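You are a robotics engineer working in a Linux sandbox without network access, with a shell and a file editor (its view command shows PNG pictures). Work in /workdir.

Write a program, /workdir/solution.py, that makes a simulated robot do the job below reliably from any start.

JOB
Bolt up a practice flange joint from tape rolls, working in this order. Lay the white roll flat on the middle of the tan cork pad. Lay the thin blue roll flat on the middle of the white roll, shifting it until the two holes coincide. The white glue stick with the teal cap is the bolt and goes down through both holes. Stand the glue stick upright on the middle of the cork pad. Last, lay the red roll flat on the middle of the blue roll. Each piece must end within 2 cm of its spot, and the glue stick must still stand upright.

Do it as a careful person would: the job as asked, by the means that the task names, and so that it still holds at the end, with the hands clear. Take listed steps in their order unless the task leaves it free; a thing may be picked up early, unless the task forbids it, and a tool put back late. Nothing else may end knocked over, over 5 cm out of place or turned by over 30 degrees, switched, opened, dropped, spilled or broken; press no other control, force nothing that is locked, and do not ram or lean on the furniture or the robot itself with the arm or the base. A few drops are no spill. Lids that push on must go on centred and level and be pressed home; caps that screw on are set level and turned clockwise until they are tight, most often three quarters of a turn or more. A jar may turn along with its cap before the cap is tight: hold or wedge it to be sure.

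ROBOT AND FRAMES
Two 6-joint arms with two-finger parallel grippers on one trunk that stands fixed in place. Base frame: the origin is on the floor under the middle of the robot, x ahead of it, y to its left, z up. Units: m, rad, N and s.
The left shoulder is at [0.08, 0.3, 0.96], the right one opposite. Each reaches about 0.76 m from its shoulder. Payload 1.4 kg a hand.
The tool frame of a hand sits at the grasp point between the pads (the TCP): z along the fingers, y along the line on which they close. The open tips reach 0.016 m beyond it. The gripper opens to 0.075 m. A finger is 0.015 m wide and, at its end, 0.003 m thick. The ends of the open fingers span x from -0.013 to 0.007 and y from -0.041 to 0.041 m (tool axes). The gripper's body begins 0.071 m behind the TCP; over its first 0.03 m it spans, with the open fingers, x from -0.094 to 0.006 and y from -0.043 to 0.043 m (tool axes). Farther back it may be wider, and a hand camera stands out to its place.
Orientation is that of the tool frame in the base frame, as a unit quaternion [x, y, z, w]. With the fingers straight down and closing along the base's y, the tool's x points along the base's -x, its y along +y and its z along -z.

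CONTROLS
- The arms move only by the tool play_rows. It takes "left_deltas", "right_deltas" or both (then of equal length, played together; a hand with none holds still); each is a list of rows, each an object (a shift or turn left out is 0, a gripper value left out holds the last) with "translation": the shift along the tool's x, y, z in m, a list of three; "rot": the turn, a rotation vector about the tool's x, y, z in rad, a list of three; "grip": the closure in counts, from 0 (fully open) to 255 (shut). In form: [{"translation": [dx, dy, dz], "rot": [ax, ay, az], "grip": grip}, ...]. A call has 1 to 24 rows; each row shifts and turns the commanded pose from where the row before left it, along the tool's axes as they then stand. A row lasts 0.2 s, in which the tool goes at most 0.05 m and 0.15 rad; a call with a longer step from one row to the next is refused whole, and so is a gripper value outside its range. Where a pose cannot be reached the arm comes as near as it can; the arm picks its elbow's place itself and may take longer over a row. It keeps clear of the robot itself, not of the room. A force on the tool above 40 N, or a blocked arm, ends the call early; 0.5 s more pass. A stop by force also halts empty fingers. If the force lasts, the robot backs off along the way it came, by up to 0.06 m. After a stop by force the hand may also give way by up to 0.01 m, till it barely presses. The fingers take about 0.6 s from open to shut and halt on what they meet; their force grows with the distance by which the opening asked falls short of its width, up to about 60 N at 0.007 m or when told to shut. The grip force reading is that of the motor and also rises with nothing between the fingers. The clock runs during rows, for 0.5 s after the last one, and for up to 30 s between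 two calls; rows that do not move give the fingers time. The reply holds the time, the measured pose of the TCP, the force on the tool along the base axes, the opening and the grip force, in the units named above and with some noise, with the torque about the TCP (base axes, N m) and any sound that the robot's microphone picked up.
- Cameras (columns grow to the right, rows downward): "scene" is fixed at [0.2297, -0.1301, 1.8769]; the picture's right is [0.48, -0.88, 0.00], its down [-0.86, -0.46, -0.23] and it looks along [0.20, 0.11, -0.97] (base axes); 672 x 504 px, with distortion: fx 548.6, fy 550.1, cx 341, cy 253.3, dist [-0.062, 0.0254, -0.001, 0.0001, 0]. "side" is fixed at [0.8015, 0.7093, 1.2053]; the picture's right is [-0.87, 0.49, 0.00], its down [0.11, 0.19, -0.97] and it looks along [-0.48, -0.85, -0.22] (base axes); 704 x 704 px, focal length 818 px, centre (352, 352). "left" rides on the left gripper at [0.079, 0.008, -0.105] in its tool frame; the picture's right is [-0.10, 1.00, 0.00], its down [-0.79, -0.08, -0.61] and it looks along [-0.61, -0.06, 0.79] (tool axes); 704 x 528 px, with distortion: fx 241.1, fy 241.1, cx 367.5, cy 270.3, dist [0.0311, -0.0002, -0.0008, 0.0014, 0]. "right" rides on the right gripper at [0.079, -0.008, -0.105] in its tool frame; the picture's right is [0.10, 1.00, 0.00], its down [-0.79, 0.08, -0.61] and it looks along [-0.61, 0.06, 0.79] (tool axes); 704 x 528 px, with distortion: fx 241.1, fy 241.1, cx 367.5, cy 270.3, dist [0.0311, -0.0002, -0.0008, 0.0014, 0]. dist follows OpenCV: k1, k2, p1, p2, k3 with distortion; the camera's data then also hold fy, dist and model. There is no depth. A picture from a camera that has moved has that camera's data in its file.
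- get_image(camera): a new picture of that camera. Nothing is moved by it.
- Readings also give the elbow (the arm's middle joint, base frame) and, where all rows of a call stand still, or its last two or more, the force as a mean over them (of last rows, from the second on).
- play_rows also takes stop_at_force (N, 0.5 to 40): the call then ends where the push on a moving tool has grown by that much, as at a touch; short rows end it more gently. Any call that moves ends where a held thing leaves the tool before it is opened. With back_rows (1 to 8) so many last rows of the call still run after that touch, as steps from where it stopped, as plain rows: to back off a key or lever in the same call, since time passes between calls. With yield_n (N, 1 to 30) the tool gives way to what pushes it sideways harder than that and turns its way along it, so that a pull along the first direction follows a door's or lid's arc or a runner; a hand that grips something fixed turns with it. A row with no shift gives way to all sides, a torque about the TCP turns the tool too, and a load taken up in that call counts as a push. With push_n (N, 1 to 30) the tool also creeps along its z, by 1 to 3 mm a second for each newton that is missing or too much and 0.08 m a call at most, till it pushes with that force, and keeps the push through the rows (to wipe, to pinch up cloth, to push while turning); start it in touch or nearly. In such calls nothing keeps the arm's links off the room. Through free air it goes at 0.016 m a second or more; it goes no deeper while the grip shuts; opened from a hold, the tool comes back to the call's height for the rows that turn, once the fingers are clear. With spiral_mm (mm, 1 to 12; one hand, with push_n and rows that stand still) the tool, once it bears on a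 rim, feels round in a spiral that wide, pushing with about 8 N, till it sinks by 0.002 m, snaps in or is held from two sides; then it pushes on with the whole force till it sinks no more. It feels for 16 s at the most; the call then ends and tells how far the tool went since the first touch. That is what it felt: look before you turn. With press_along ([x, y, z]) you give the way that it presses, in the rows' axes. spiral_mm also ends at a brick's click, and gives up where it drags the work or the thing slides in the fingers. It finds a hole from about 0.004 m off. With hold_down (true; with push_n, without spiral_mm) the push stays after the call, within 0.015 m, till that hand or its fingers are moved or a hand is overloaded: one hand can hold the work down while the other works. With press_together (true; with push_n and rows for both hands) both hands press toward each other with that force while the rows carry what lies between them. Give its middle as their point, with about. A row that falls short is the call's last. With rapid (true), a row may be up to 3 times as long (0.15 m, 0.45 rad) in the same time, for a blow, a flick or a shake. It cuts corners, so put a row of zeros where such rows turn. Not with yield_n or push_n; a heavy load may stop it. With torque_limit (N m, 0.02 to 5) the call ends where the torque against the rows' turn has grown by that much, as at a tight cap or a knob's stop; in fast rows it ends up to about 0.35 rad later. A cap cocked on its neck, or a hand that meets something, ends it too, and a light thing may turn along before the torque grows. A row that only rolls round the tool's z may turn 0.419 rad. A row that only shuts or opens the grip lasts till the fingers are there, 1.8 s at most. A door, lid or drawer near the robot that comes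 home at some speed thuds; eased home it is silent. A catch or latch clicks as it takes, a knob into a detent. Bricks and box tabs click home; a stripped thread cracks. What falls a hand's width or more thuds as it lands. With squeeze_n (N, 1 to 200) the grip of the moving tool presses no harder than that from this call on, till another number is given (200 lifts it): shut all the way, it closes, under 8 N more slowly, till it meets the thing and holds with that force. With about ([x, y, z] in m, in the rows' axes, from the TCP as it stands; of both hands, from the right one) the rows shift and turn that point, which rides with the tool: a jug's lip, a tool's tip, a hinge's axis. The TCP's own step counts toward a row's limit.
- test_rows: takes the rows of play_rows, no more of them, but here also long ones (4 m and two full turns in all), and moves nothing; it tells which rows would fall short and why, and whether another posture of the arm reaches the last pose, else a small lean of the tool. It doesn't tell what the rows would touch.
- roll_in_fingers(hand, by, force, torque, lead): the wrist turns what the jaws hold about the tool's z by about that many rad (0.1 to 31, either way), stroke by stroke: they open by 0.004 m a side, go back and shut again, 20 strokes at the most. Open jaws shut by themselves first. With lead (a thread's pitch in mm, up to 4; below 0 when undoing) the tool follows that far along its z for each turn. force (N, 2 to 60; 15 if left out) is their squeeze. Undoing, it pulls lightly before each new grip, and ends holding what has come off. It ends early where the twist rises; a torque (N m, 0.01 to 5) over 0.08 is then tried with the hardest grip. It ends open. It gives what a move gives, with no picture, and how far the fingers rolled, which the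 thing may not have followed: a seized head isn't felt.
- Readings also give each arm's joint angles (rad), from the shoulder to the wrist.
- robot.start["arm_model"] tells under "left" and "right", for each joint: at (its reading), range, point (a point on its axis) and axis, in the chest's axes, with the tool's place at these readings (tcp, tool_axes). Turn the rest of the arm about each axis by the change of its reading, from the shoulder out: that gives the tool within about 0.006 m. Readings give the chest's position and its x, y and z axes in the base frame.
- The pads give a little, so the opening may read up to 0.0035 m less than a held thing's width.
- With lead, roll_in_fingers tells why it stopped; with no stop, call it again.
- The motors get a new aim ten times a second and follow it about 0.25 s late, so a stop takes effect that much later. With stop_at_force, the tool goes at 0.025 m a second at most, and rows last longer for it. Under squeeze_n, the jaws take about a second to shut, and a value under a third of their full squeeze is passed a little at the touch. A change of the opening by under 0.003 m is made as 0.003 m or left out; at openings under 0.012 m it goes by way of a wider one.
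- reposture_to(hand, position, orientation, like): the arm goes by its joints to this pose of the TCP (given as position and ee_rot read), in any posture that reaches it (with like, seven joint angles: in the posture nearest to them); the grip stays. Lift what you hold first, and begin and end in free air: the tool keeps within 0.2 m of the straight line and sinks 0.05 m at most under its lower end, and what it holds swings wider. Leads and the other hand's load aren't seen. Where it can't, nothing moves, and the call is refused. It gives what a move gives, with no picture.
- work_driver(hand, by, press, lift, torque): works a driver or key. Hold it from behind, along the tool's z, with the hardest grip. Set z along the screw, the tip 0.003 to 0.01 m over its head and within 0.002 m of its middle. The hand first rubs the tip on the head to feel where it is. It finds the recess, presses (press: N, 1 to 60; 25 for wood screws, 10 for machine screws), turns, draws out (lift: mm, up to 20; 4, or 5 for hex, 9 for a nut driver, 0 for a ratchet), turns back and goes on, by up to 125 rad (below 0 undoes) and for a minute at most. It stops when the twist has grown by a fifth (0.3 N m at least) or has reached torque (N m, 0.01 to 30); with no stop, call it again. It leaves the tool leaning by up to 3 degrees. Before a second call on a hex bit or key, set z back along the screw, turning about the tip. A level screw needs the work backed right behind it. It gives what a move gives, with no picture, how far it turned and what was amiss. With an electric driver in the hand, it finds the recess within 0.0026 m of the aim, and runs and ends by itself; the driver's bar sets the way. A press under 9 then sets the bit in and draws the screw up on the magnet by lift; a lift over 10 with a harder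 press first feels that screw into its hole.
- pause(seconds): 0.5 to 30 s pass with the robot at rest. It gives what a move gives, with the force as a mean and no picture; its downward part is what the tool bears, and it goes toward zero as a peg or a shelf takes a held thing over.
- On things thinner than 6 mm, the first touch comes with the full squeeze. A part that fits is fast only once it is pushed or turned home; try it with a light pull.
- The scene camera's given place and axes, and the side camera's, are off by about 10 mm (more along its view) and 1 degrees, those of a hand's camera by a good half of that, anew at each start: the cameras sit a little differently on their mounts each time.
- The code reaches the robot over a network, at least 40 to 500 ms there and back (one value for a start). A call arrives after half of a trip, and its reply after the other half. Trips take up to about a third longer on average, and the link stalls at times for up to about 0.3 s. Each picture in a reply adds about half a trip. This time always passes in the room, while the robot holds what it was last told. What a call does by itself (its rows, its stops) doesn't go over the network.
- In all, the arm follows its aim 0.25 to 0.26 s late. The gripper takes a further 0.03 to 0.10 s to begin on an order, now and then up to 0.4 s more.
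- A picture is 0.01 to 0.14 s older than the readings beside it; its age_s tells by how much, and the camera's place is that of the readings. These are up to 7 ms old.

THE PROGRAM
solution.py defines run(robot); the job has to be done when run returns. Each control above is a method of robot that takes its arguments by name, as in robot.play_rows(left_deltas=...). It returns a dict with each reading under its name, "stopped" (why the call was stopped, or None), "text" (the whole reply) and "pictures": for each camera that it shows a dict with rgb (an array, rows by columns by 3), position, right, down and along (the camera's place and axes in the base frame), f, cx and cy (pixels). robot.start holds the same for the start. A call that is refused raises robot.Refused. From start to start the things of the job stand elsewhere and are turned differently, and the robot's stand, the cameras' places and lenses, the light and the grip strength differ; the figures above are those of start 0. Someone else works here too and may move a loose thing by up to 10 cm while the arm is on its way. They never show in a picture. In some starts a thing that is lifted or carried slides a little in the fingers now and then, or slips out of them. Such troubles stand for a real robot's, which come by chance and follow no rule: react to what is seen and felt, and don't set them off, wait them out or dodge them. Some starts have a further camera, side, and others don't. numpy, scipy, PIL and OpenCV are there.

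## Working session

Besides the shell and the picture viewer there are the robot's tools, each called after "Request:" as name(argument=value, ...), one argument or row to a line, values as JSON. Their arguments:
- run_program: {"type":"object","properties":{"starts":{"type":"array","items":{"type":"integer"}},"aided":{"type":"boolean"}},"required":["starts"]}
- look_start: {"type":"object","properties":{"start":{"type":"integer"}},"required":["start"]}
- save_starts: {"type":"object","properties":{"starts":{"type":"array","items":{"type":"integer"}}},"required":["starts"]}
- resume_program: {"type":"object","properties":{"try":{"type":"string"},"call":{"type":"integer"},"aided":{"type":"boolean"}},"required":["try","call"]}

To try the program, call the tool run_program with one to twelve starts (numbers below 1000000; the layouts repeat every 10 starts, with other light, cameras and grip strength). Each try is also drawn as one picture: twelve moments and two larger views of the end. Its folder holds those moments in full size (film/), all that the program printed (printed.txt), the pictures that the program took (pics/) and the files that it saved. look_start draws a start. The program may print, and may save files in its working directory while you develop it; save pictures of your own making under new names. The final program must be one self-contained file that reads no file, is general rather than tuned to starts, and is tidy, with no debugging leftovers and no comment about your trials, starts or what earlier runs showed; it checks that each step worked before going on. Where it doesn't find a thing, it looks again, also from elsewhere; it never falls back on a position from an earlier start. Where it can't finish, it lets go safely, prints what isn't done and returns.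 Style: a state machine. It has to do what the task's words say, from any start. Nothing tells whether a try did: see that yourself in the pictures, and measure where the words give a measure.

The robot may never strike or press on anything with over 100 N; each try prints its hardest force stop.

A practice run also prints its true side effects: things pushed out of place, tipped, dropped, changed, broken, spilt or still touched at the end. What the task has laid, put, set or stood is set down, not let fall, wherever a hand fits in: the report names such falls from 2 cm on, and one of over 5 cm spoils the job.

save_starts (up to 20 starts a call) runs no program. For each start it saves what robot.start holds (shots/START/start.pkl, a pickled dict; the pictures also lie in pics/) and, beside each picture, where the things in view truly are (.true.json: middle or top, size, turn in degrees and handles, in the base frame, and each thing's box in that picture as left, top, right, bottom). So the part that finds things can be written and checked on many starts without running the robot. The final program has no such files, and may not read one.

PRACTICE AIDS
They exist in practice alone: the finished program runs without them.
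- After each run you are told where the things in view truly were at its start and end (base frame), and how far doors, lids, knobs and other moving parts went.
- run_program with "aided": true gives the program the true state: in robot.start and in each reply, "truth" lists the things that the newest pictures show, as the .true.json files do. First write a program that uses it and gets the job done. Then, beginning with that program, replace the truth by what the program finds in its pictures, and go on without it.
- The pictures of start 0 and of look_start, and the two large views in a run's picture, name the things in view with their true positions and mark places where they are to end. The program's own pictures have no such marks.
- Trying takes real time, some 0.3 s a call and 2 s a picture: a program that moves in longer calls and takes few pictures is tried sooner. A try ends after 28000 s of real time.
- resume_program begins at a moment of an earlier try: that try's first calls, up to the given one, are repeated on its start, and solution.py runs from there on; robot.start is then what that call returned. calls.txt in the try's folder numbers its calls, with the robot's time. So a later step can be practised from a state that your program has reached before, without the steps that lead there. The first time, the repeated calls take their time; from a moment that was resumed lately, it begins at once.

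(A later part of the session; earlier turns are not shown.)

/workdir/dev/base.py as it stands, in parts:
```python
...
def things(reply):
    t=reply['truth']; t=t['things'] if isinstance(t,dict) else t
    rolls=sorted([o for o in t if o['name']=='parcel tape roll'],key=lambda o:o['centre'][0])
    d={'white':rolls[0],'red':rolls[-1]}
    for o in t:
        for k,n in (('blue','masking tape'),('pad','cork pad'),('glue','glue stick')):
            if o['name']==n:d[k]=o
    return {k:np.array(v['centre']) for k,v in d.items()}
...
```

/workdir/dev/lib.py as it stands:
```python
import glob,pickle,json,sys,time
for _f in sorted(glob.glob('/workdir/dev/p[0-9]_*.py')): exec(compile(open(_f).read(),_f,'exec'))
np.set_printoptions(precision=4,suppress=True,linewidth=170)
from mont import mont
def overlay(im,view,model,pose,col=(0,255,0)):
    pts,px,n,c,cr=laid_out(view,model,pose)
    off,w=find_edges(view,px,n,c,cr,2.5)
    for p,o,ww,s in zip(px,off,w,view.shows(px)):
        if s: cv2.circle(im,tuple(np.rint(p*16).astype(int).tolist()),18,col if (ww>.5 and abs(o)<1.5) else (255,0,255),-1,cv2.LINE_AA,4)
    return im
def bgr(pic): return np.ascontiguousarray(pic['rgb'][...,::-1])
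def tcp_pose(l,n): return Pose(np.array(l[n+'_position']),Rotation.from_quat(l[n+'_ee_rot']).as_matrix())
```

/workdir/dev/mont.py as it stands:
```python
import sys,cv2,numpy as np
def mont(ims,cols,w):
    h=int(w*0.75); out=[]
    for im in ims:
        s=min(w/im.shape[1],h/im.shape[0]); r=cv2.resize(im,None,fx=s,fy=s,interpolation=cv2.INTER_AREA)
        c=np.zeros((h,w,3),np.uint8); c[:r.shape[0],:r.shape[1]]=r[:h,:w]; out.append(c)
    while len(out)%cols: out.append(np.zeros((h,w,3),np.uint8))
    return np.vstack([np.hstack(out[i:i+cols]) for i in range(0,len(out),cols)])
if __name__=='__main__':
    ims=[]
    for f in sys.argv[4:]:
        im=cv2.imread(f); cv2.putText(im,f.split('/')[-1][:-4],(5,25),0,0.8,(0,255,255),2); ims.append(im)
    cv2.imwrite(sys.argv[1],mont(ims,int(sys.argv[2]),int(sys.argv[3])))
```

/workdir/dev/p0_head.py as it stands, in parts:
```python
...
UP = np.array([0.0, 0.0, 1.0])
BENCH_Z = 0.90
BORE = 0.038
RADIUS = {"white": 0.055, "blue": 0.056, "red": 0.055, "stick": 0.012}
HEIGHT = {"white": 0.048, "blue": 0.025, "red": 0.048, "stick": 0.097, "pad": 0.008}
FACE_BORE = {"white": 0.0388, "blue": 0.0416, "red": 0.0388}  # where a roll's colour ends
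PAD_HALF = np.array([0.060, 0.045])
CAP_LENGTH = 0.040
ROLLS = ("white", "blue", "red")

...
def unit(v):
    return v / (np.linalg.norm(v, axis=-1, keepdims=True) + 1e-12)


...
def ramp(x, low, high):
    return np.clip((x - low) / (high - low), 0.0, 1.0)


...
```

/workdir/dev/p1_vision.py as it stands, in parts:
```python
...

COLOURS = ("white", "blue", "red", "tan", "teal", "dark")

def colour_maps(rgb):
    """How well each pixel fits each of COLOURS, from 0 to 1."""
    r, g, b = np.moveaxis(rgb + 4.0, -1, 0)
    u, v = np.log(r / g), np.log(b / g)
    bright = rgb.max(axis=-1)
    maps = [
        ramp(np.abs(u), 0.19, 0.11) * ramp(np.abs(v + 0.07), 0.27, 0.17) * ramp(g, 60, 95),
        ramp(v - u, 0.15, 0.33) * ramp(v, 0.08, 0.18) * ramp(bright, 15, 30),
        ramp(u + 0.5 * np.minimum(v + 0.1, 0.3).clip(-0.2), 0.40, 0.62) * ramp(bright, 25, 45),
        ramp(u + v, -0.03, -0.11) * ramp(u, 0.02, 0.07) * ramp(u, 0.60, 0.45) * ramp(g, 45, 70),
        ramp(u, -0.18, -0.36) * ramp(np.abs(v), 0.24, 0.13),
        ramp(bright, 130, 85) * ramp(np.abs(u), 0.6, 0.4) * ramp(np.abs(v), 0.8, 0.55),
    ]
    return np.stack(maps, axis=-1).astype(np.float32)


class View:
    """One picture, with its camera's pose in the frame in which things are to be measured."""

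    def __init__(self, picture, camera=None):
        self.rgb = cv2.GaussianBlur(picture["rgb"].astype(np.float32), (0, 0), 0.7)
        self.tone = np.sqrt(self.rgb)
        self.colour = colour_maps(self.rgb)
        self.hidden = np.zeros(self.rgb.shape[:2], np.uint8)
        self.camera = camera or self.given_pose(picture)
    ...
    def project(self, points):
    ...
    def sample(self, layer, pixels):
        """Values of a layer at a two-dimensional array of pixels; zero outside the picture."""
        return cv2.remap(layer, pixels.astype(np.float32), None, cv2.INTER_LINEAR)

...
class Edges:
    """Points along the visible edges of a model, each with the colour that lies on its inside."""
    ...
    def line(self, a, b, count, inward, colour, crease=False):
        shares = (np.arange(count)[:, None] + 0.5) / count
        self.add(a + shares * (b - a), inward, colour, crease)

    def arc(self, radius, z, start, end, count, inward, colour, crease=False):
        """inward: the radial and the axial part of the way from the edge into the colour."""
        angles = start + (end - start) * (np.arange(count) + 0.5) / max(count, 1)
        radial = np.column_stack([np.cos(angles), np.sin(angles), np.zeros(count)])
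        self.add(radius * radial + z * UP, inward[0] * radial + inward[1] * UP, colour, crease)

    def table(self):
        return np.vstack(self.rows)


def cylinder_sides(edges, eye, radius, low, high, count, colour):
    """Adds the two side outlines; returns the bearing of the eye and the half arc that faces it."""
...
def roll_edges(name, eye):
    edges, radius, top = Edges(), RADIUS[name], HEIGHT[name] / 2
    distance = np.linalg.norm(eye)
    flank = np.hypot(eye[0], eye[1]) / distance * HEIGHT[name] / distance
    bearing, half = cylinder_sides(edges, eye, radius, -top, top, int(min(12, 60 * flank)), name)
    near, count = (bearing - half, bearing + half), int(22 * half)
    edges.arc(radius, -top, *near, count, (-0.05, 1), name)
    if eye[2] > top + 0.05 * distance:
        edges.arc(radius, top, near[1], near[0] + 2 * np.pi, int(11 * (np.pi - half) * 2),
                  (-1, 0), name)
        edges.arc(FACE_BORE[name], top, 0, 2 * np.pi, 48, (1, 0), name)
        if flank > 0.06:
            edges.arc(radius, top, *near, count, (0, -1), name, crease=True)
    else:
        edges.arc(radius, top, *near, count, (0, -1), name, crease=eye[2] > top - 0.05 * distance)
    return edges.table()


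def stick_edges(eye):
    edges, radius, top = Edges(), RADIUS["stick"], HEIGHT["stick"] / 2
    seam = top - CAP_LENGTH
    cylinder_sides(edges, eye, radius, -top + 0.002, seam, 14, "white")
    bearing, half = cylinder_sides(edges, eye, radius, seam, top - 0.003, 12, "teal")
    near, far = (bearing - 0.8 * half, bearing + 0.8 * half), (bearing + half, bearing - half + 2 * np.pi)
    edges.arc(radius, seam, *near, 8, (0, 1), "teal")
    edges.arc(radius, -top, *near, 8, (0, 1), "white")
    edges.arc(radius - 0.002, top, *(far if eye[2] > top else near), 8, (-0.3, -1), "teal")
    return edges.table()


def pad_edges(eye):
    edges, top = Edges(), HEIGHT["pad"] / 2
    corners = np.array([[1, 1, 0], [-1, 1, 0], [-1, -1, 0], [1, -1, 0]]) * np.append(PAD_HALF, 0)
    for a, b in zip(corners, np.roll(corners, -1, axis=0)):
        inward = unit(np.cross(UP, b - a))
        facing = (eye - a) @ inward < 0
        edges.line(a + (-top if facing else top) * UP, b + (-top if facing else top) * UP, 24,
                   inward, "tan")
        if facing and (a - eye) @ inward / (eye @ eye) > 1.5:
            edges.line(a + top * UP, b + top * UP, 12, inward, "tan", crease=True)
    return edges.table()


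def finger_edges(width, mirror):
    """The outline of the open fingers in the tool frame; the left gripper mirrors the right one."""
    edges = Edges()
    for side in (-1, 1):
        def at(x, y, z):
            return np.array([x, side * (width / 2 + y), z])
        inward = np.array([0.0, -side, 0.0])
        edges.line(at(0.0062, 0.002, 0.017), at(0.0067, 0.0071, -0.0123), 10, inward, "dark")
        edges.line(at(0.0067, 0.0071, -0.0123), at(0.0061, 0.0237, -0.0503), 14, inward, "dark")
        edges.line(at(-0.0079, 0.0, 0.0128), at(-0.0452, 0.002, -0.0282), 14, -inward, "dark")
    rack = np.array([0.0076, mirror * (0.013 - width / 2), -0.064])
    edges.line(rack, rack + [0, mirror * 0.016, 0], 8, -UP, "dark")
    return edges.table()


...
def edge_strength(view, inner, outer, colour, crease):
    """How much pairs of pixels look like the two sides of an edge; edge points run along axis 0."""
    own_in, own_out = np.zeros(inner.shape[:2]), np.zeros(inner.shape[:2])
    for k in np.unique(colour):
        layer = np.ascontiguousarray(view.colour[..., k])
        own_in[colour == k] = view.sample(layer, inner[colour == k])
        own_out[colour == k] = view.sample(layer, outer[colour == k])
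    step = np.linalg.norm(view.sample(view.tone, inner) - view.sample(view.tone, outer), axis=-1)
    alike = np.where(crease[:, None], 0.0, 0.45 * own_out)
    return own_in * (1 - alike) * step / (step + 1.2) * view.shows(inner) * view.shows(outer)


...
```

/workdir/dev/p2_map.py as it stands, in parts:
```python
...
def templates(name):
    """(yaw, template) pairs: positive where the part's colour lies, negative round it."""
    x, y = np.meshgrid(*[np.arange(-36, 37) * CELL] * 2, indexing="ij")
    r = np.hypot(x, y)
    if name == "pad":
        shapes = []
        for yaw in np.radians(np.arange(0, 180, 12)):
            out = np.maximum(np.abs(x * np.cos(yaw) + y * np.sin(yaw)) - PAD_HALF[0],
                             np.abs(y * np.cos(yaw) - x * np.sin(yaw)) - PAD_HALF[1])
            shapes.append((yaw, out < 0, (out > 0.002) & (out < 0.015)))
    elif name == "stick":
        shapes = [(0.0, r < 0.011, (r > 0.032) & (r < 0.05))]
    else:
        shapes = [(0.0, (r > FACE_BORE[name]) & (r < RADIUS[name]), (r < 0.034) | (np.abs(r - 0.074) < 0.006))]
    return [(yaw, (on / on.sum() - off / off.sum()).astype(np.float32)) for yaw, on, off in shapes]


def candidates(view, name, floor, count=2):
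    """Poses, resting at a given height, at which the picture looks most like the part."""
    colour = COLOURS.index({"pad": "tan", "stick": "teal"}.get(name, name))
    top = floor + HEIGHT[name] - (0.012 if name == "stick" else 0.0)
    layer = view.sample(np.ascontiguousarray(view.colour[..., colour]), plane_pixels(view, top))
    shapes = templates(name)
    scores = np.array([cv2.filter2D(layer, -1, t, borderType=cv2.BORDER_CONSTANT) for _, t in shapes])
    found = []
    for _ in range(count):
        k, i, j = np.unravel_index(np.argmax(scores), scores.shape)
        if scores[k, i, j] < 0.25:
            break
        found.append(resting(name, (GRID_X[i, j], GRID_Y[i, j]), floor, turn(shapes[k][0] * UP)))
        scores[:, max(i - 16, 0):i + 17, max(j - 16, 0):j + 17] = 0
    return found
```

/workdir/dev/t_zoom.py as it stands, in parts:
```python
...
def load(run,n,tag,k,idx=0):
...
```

View /workdir/m.png

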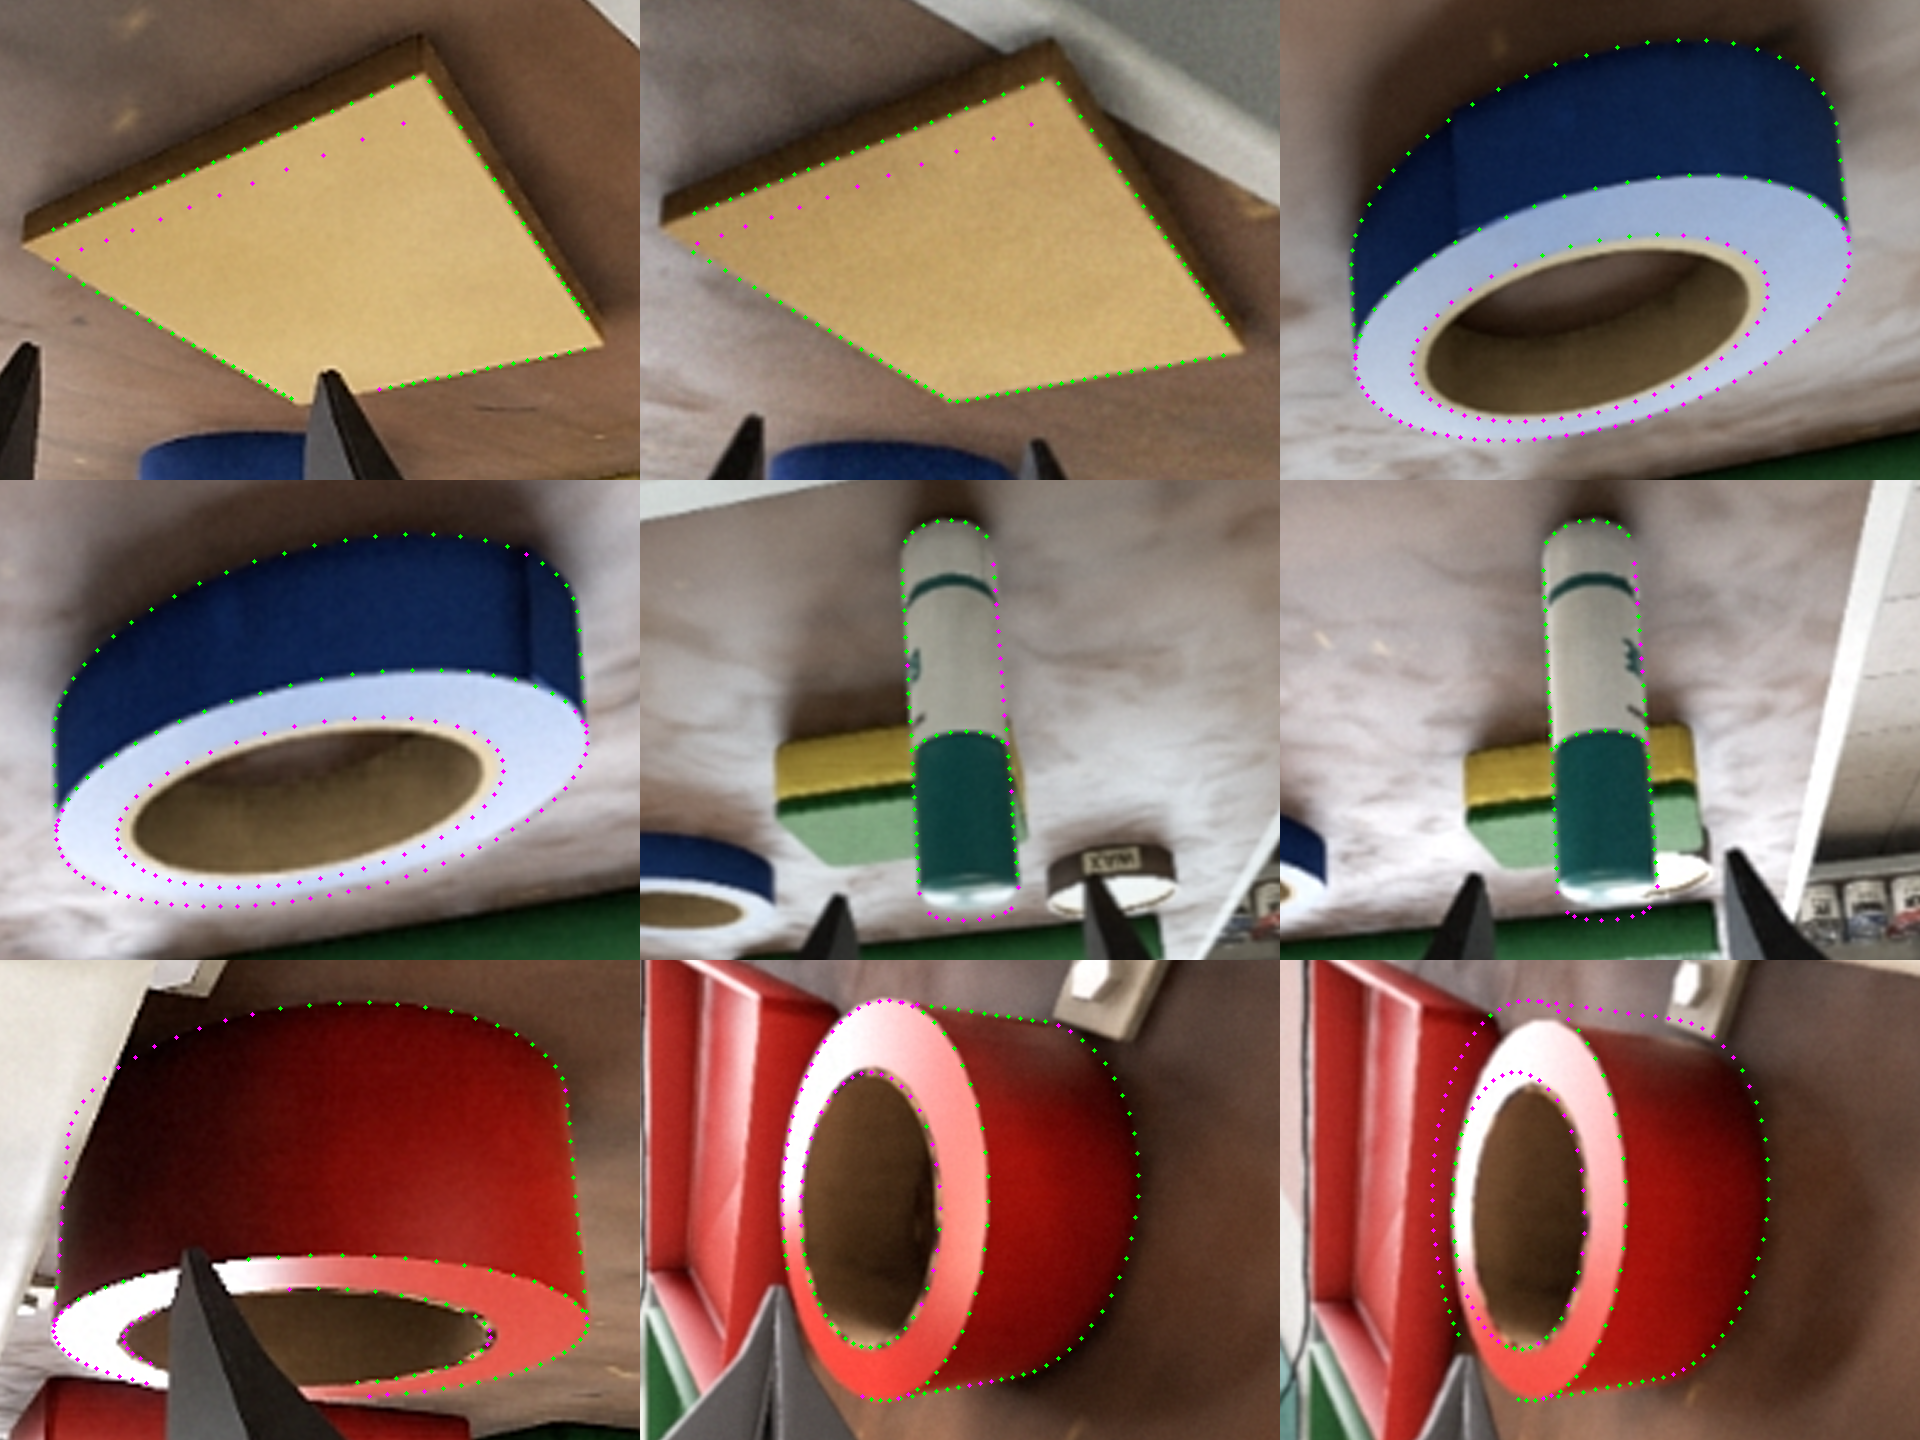

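```bash
cd /workdir/dev; cat > t_stick.py <<'E'
from lib import *
from base import things
ims=[]
for s in range(20):
    d=pickle.load(open(f'../shots/{s}/start.pkl','rb'))
    if 'side' not in d['pictures']: continue
    T=things({'truth':json.load(open(f'../shots/{s}/pics/000_scene.true.json'))}); v=View(d['pictures']['side']); c=T['glue']
    e=unit((v.camera.p-c)*[1,1,0]); t=np.cross(UP,e)
    a,b=np.meshgrid(np.arange(-.04,.04,.0002),np.arange(.075,-.075,-.0002))
    P=c+a[...,None]*t+b[...,None]*UP+0.012*e
    im=v.sample(d['pictures']['side']['rgb'],v.project(P))[...,::-1].copy()
    for k in range(0,750,50): cv2.line(im,(0,k),(25,k),(0,255,255),1)
    print(s,np.linalg.norm(v.camera.p-c)); ims.append(im)
cv2.imwrite('../m.png',np.hstack(ims[:5]))
E
python t_stick.py
```

```text
0 0.6396468009769142
1 0.8462173302408785
2 0.8070276699097745
3 0.8654986712872529
4 0.6863716485986291
5 0.6875399406579955
6 0.806691167671991
7 0.7078713442427234
8 0.8110408189480971
9 1.033515021661514
10 1.076502155130216
11 0.8102218585054343
12 1.0916319801105132
13 0.9108820066287401
14 0.6964937113858244
15 1.1428920946441092
16 0.8260458582911726
17 1.0378618886923252
18 0.8241033794373132
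19 0.9386405808401851
```

View /workdir/m.png

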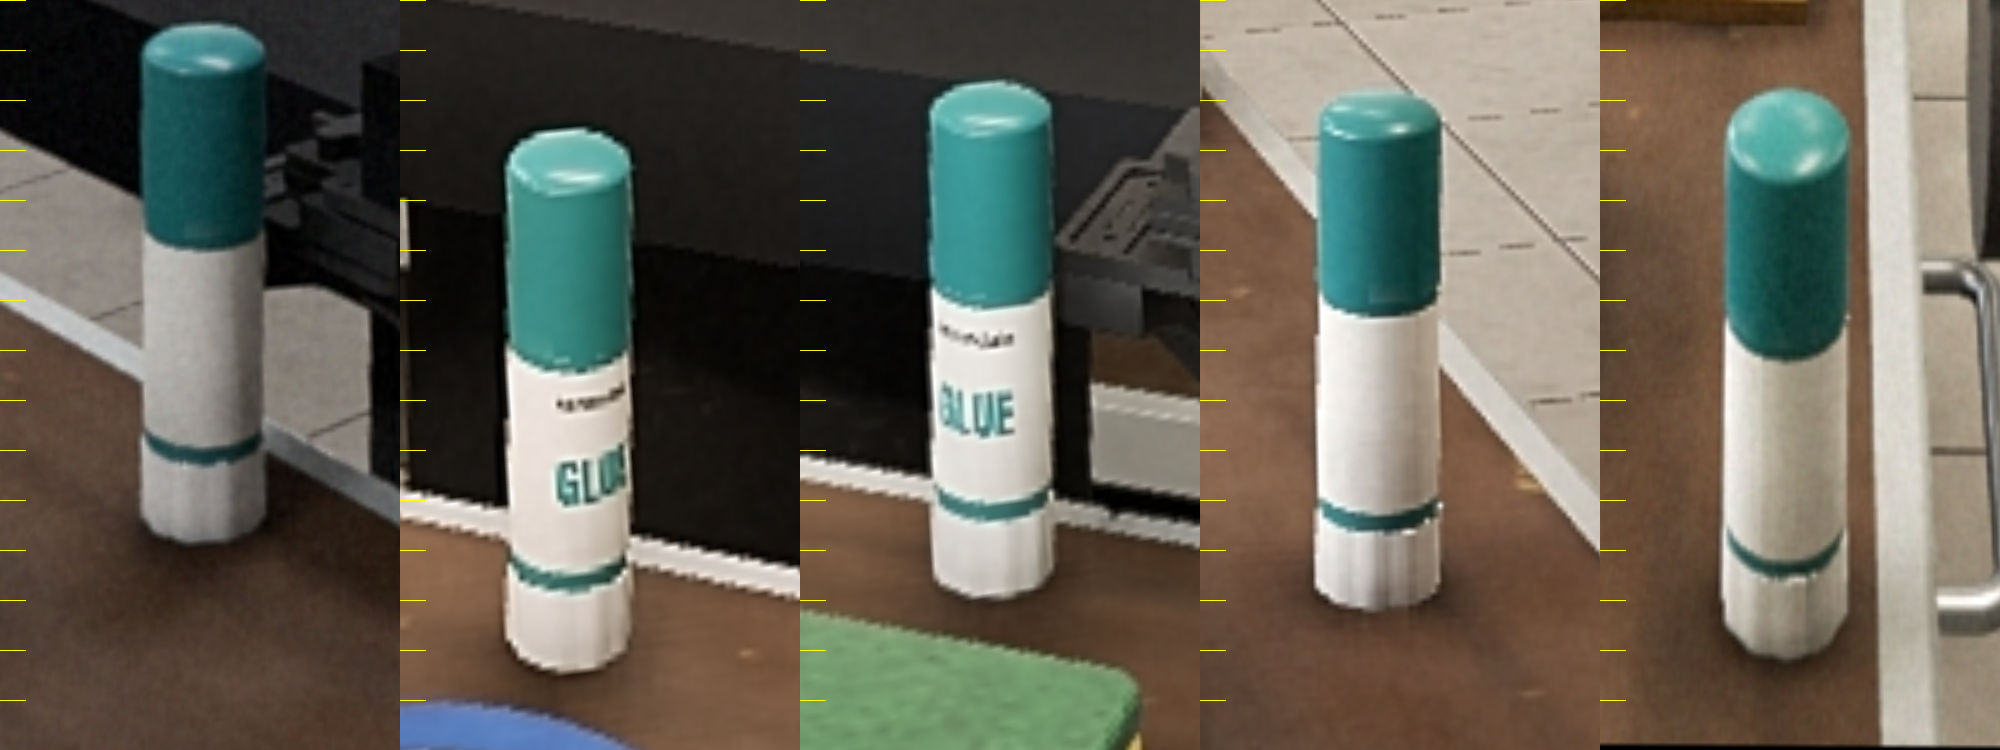

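```bash
cd /workdir/dev; python - <<'E'
s=open('p0_head.py').read()
s=s.replace('''FACE_BORE = {"white": 0.0388, "blue": 0.0416, "red": 0.0388}  # where a roll's colour ends\n''','')
s=s.replace("CAP_LENGTH = 0.040\n","CAP_LENGTH = 0.0386\nBAND = (0.0156, 0.019)  # the teal ring on the stick, from its foot\n").replace("BORE = 0.038\n","BORE = 0.0384\n")
open('p0_head.py','w').write(s)
s=open('p1_vision.py').read()
s=s.replace('''COLOURS = ("white", "blue", "red", "tan", "teal", "dark")''','''COLOURS = ("white", "blue", "red", "teal", "white top", "blue top", "red top", "teal top", "tan", "dark")''')
a=s.index("    maps = [\n"); b=s.index("class View")
s=s[:a]+'''    sides = [
        ramp(np.abs(u), 0.19, 0.11) * ramp(np.abs(v + 0.07), 0.27, 0.17) * ramp(g, 60, 95),
        ramp(v - u, 0.15, 0.33) * ramp(v, 0.08, 0.18) * ramp(bright, 15, 30),
        ramp(u + 0.5 * (v + 0.1).clip(-0.2, 0.3), 0.40, 0.62) * ramp(bright, 25, 45),
        ramp(u, -0.18, -0.36) * ramp(np.abs(v), 0.24, 0.13),
    ]
    glare = 0.8 * ramp(bright, 150, 195)
    tan = ramp(u + v, -0.03, -0.11) * ramp(u, 0.02, 0.07) * ramp(u, 0.60, 0.45) * ramp(g, 45, 70)
    dark = ramp(bright, 130, 85) * ramp(np.abs(u), 0.6, 0.4) * ramp(np.abs(v), 0.8, 0.55)
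    return np.array(sides + [np.maximum(side, glare) for side in sides] + [tan, dark], np.float32)


'''+s[b:]
s=s.replace('''        layer = np.ascontiguousarray(view.colour[..., k])
        own_in[colour == k] = view.sample(layer, inner[colour == k])
        own_out[colour == k] = view.sample(layer, outer[colour == k])
''','''        own_in[colour == k] = view.sample(view.colour[k], inner[colour == k])
        own_out[colour == k] = view.sample(view.colour[k], outer[colour == k])
''')
s=s.replace('''                  (-1, 0), name)
        edges.arc(FACE_BORE[name], top, 0, 2 * np.pi, 48, (1, 0), name)''','''                  (-1, 0), name + " top")
        edges.arc(BORE, top, 0, 2 * np.pi, 48, (1, 0), name + " top")''')
a=s.index("def stick_edges"); b=s.index("def finger_edges")
s=s[:a]+'''def stick_edges(eye):
    edges, radius, top = Edges(), RADIUS["stick"], HEIGHT["stick"] / 2
    seam = top - CAP_LENGTH
    cylinder_sides(edges, eye, radius, -top + 0.002, seam, 14, "white")
    bearing, half = cylinder_sides(edges, eye, radius, seam, top - 0.004, 12, "teal")
    near = (bearing - 0.8 * half, bearing + 0.8 * half)
    far = (bearing + half, bearing - half + 2 * np.pi)
    edges.arc(radius, seam, *near, 8, (0, 1), "teal")
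    edges.arc(radius, -top, *near, 8, (0, 1), "white")
    edges.arc(radius - 0.0015, top - 0.001, *(far if eye[2] > top else near), 8, (-0.3, -1), "teal top")
    if np.linalg.norm(eye) < 0.25:
        edges.arc(radius, BAND[0] - top, *near, 5, (0, -1), "white")
        edges.arc(radius, BAND[1] - top, *near, 5, (0, 1), "white")
    return edges.table()


def pad_edges(eye):
    edges = Edges()
    corners = np.array([[1, 1, 1], [-1, 1, 1], [-1, -1, 1], [1, -1, 1]]) * np.append(PAD_HALF, HEIGHT["pad"] / 2)
    for a, b in zip(corners, np.roll(corners, -1, axis=0)):
        edges.line(a, b, 24, unit(np.cross(UP, b - a)), "tan")
    return edges.table()


'''+s[b:]
open('p1_vision.py','w').write(s)
s=open('p2_map.py').read()
s=s.replace("(r > FACE_BORE[name])","(r > BORE + 0.002)").replace("np.ascontiguousarray(view.colour[..., colour])","view.colour[colour]")
open('p2_map.py','w').write(s)
E
sed -i 's/RADIUS = {"white": 0.055, "blue": 0.056, "red": 0.055, "stick": 0.012}/RADIUS = {"white": 0.055, "blue": 0.056, "red": 0.055, "stick": 0.0121}/' p0_head.py
python t_zoom.py; cp ../m.png ../m2.png; python t_scene.py
```

```text
('004_start10', 'right', 'pad', 'pad') 0.97 [-2.9  1.3  0. ] [ 1.9 -4.  -8.5] [ 1.4  1.8  1.1  8.4 13.9  9.4]
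('004_start16', 'right', 'pad', 'pad') 0.98 [-1.4 -2.2  0. ] [0.1 1.2 2. ] [ 1.9  1.7  1.4  8.2 13.6 10.1]
('004_start10', 'left', 'blue', 'blue') 0.89 [0.8 0.3 0. ] [-0.9  1.6 -1.6] [ 0.9  0.3  0.6  9.7  7.7 49.4]
('004_start16', 'left', 'blue', 'blue') 0.84 [-0.7 -1.4  0. ] [-6.3  1.6  5.6] [ 1.6  0.4  0.9 12.1 10.  49.7]
('004_start10', 'left', 'glue', 'stick') 0.85 [ 0.4 -0.5  0. ] [-2.4  0.5 -2.2] [ 2.4  0.6  1.6 13.1 28.2 49.6]
('004_start16', 'left', 'glue', 'stick') 0.87 [ 0.3 -0.9  0. ] [3.2 2.4 3.1] [ 3.   0.8  2.1 15.9 30.9 49.7]
('004_start10', 'right', 'red', 'red') 0.71 [-1.1  2.7  0. ] [-1.4  3.5 -6.7] [ 1.   0.8  0.5  8.9  9.  49.6]
('003_start3', 'right', 'hover', 'red') 0.86 [-3.2 -1.5  0. ] [-7.4  4.7 14.5] [ 0.7  0.4  0.7 12.3  8.9 49.6]
('003_start3', 'right', 'up', 'red') 0.88 [-3.5 -1.3  0. ] [-7.1  3.8 15.5] [ 1.1  0.6  0.8 13.  10.1 49.6]
0 white [17  9 10] 0.96/0.24 blue [24 10  5] 1.00 red [19  7  6] 0.99/0.18 pad [19  9  9] 1.00/0.32 stick [24 15  1] 0.89/0.11 1.4
1 white [ 8 -5  8] 1.00/0.28 blue [ 1 -2  1] 1.00 red [12 -1  7] 1.00/0.16 pad [ 4 -4  7] 1.00/0.12 stick [-1 -5  0] 0.47 1.1
2 white [-20  22  -1] 1.00/0.20 blue [-17  22   1] 0.97/0.18 red [-22  21   1] 1.00/0.23 pad [-19  22   0] 1.00/0.31 stick [-15  22   1] 0.84 1.3
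3 white [31 15  1] 1.00/0.18 blue [32 15  2] 0.96 red [32 14  1] 1.00/0.20 pad [31 15  3] 1.00/0.33 stick [32 15  1] 0.74 1.3
4 white [ 19 -20   9] 0.99/0.13 blue [ 20 -19   7] 0.82 red [ 21 -22   8] 0.99 pad [ 20 -19   8] 1.00/0.11 stick [ 20 -17   1] 0.61 1.2
5 white [-15   3  -6] 0.98/0.25 blue [-12   1  -3] 0.80 red [-16   1  -6] 0.99/0.17 pad [-12   3 -10] 0.98/0.18 stick [-11  -3   2] 0.72 1.3
6 white [-8  3  6] 1.00/0.13 blue [-8  4 -2] 0.84 red [-7  4  3] 1.00/0.13 pad [-10   2   5] 1.00/0.16 stick [-12   4   1] 0.79 1.4
7 white [ -8 -19   4] 0.98/0.34 blue [ -7 -22  -4] 0.97 red [ -8 -20   2] 0.98/0.19 pad [ -7 -21  -1] 1.00/0.33 stick [ -6 -20   1] 0.73/0.00 1.4
8 white [ 5 10  0] 0.99/0.19 blue [12  7 -3] 0.98/0.05 red [ 5  4 -2] 0.97/0.18 pad [ 9  8 -6] 0.99/0.32 stick [13  5  1] 0.66/0.19 1.5
9 white [ -3 -19   6] 0.98/0.18 blue [ -4 -18   5] 1.00 red [ -2 -19   3] 0.98/0.13 pad [ -4 -19   6] 1.00/0.33 stick [ -4 -18   1] 0.60/0.14 1.5
10 white [13 16  1] 0.99/0.21 blue [13 16 -2] 0.98 red [12 15 -5] 0.98 pad [13 15 -3] 1.00/0.15 stick [12 15  2] 0.84 1.3
11 white [-8  6 17] 0.94/0.20 blue [-11  13   9] 0.98 red [-4  7 17] 0.99/0.08 pad [-9  8 18] 1.00/0.32 stick [-14  12   1] 0.81/0.29 1.5
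12 white [  1 -11  -8] 0.99/0.13 blue [  1 -17   4] 0.84 red [  0 -13 -15] 0.94/0.05 pad [  1 -13 -15] 1.00/0.20 stick [  5 -19   1] 0.76/0.17 1.4
13 white [-1 15  3] 0.97/0.17 blue [ 1 10 -2] 0.87 red [-1 12  1] 0.98/0.06 pad [ 0 12  0] 1.00/0.46 stick [ 0 10  1] 0.76 1.3
14 white [2 1 5] 0.99/0.16 blue [0 4 2] 0.86 red [4 3 3] 0.99/0.11 pad [0 2 7] 1.00/0.18 stick [-3  3  1] 0.79 1.4
15 white [-19  -1  -3] 0.99/0.28 blue [-19  -4  -5] 0.69 red [-21  -3 -10] 0.97/0.23 pad [-19  -3  -7] 1.00/0.32 stick [-17  -5   1] 0.80/0.18 1.4
16 white [-8  4  5] 1.00/0.21 blue [-3  0 -2] 0.97/0.22 red [-8  1  4] 0.98/0.22 pad [-5  5  3] 0.97/0.30 stick [-1  5  1] 0.61/0.07 1.3
17 white [ 6  7 -3] 1.00/0.21 blue [5 7 4] 0.67 red [ 7  7 -4] 0.97/0.15 pad [ 6  7 -2] 1.00/0.40 stick [6 7 0] 0.83 1.2
18 white [-7 13  0] 1.00/0.24 blue [-6 14 -5] 0.95 red [-7 12 -6] 0.98/0.19 pad [-7 13 -4] 1.00/0.33 stick [-6 12  1] 0.78/0.00 1.4
19 white [29 10 10] 1.00/0.17 blue [26 13  5] 1.00 red [32 12  8] 0.99 pad [28 11 12] 1.00/0.20 stick [23 13  1] 0.82 1.2
```

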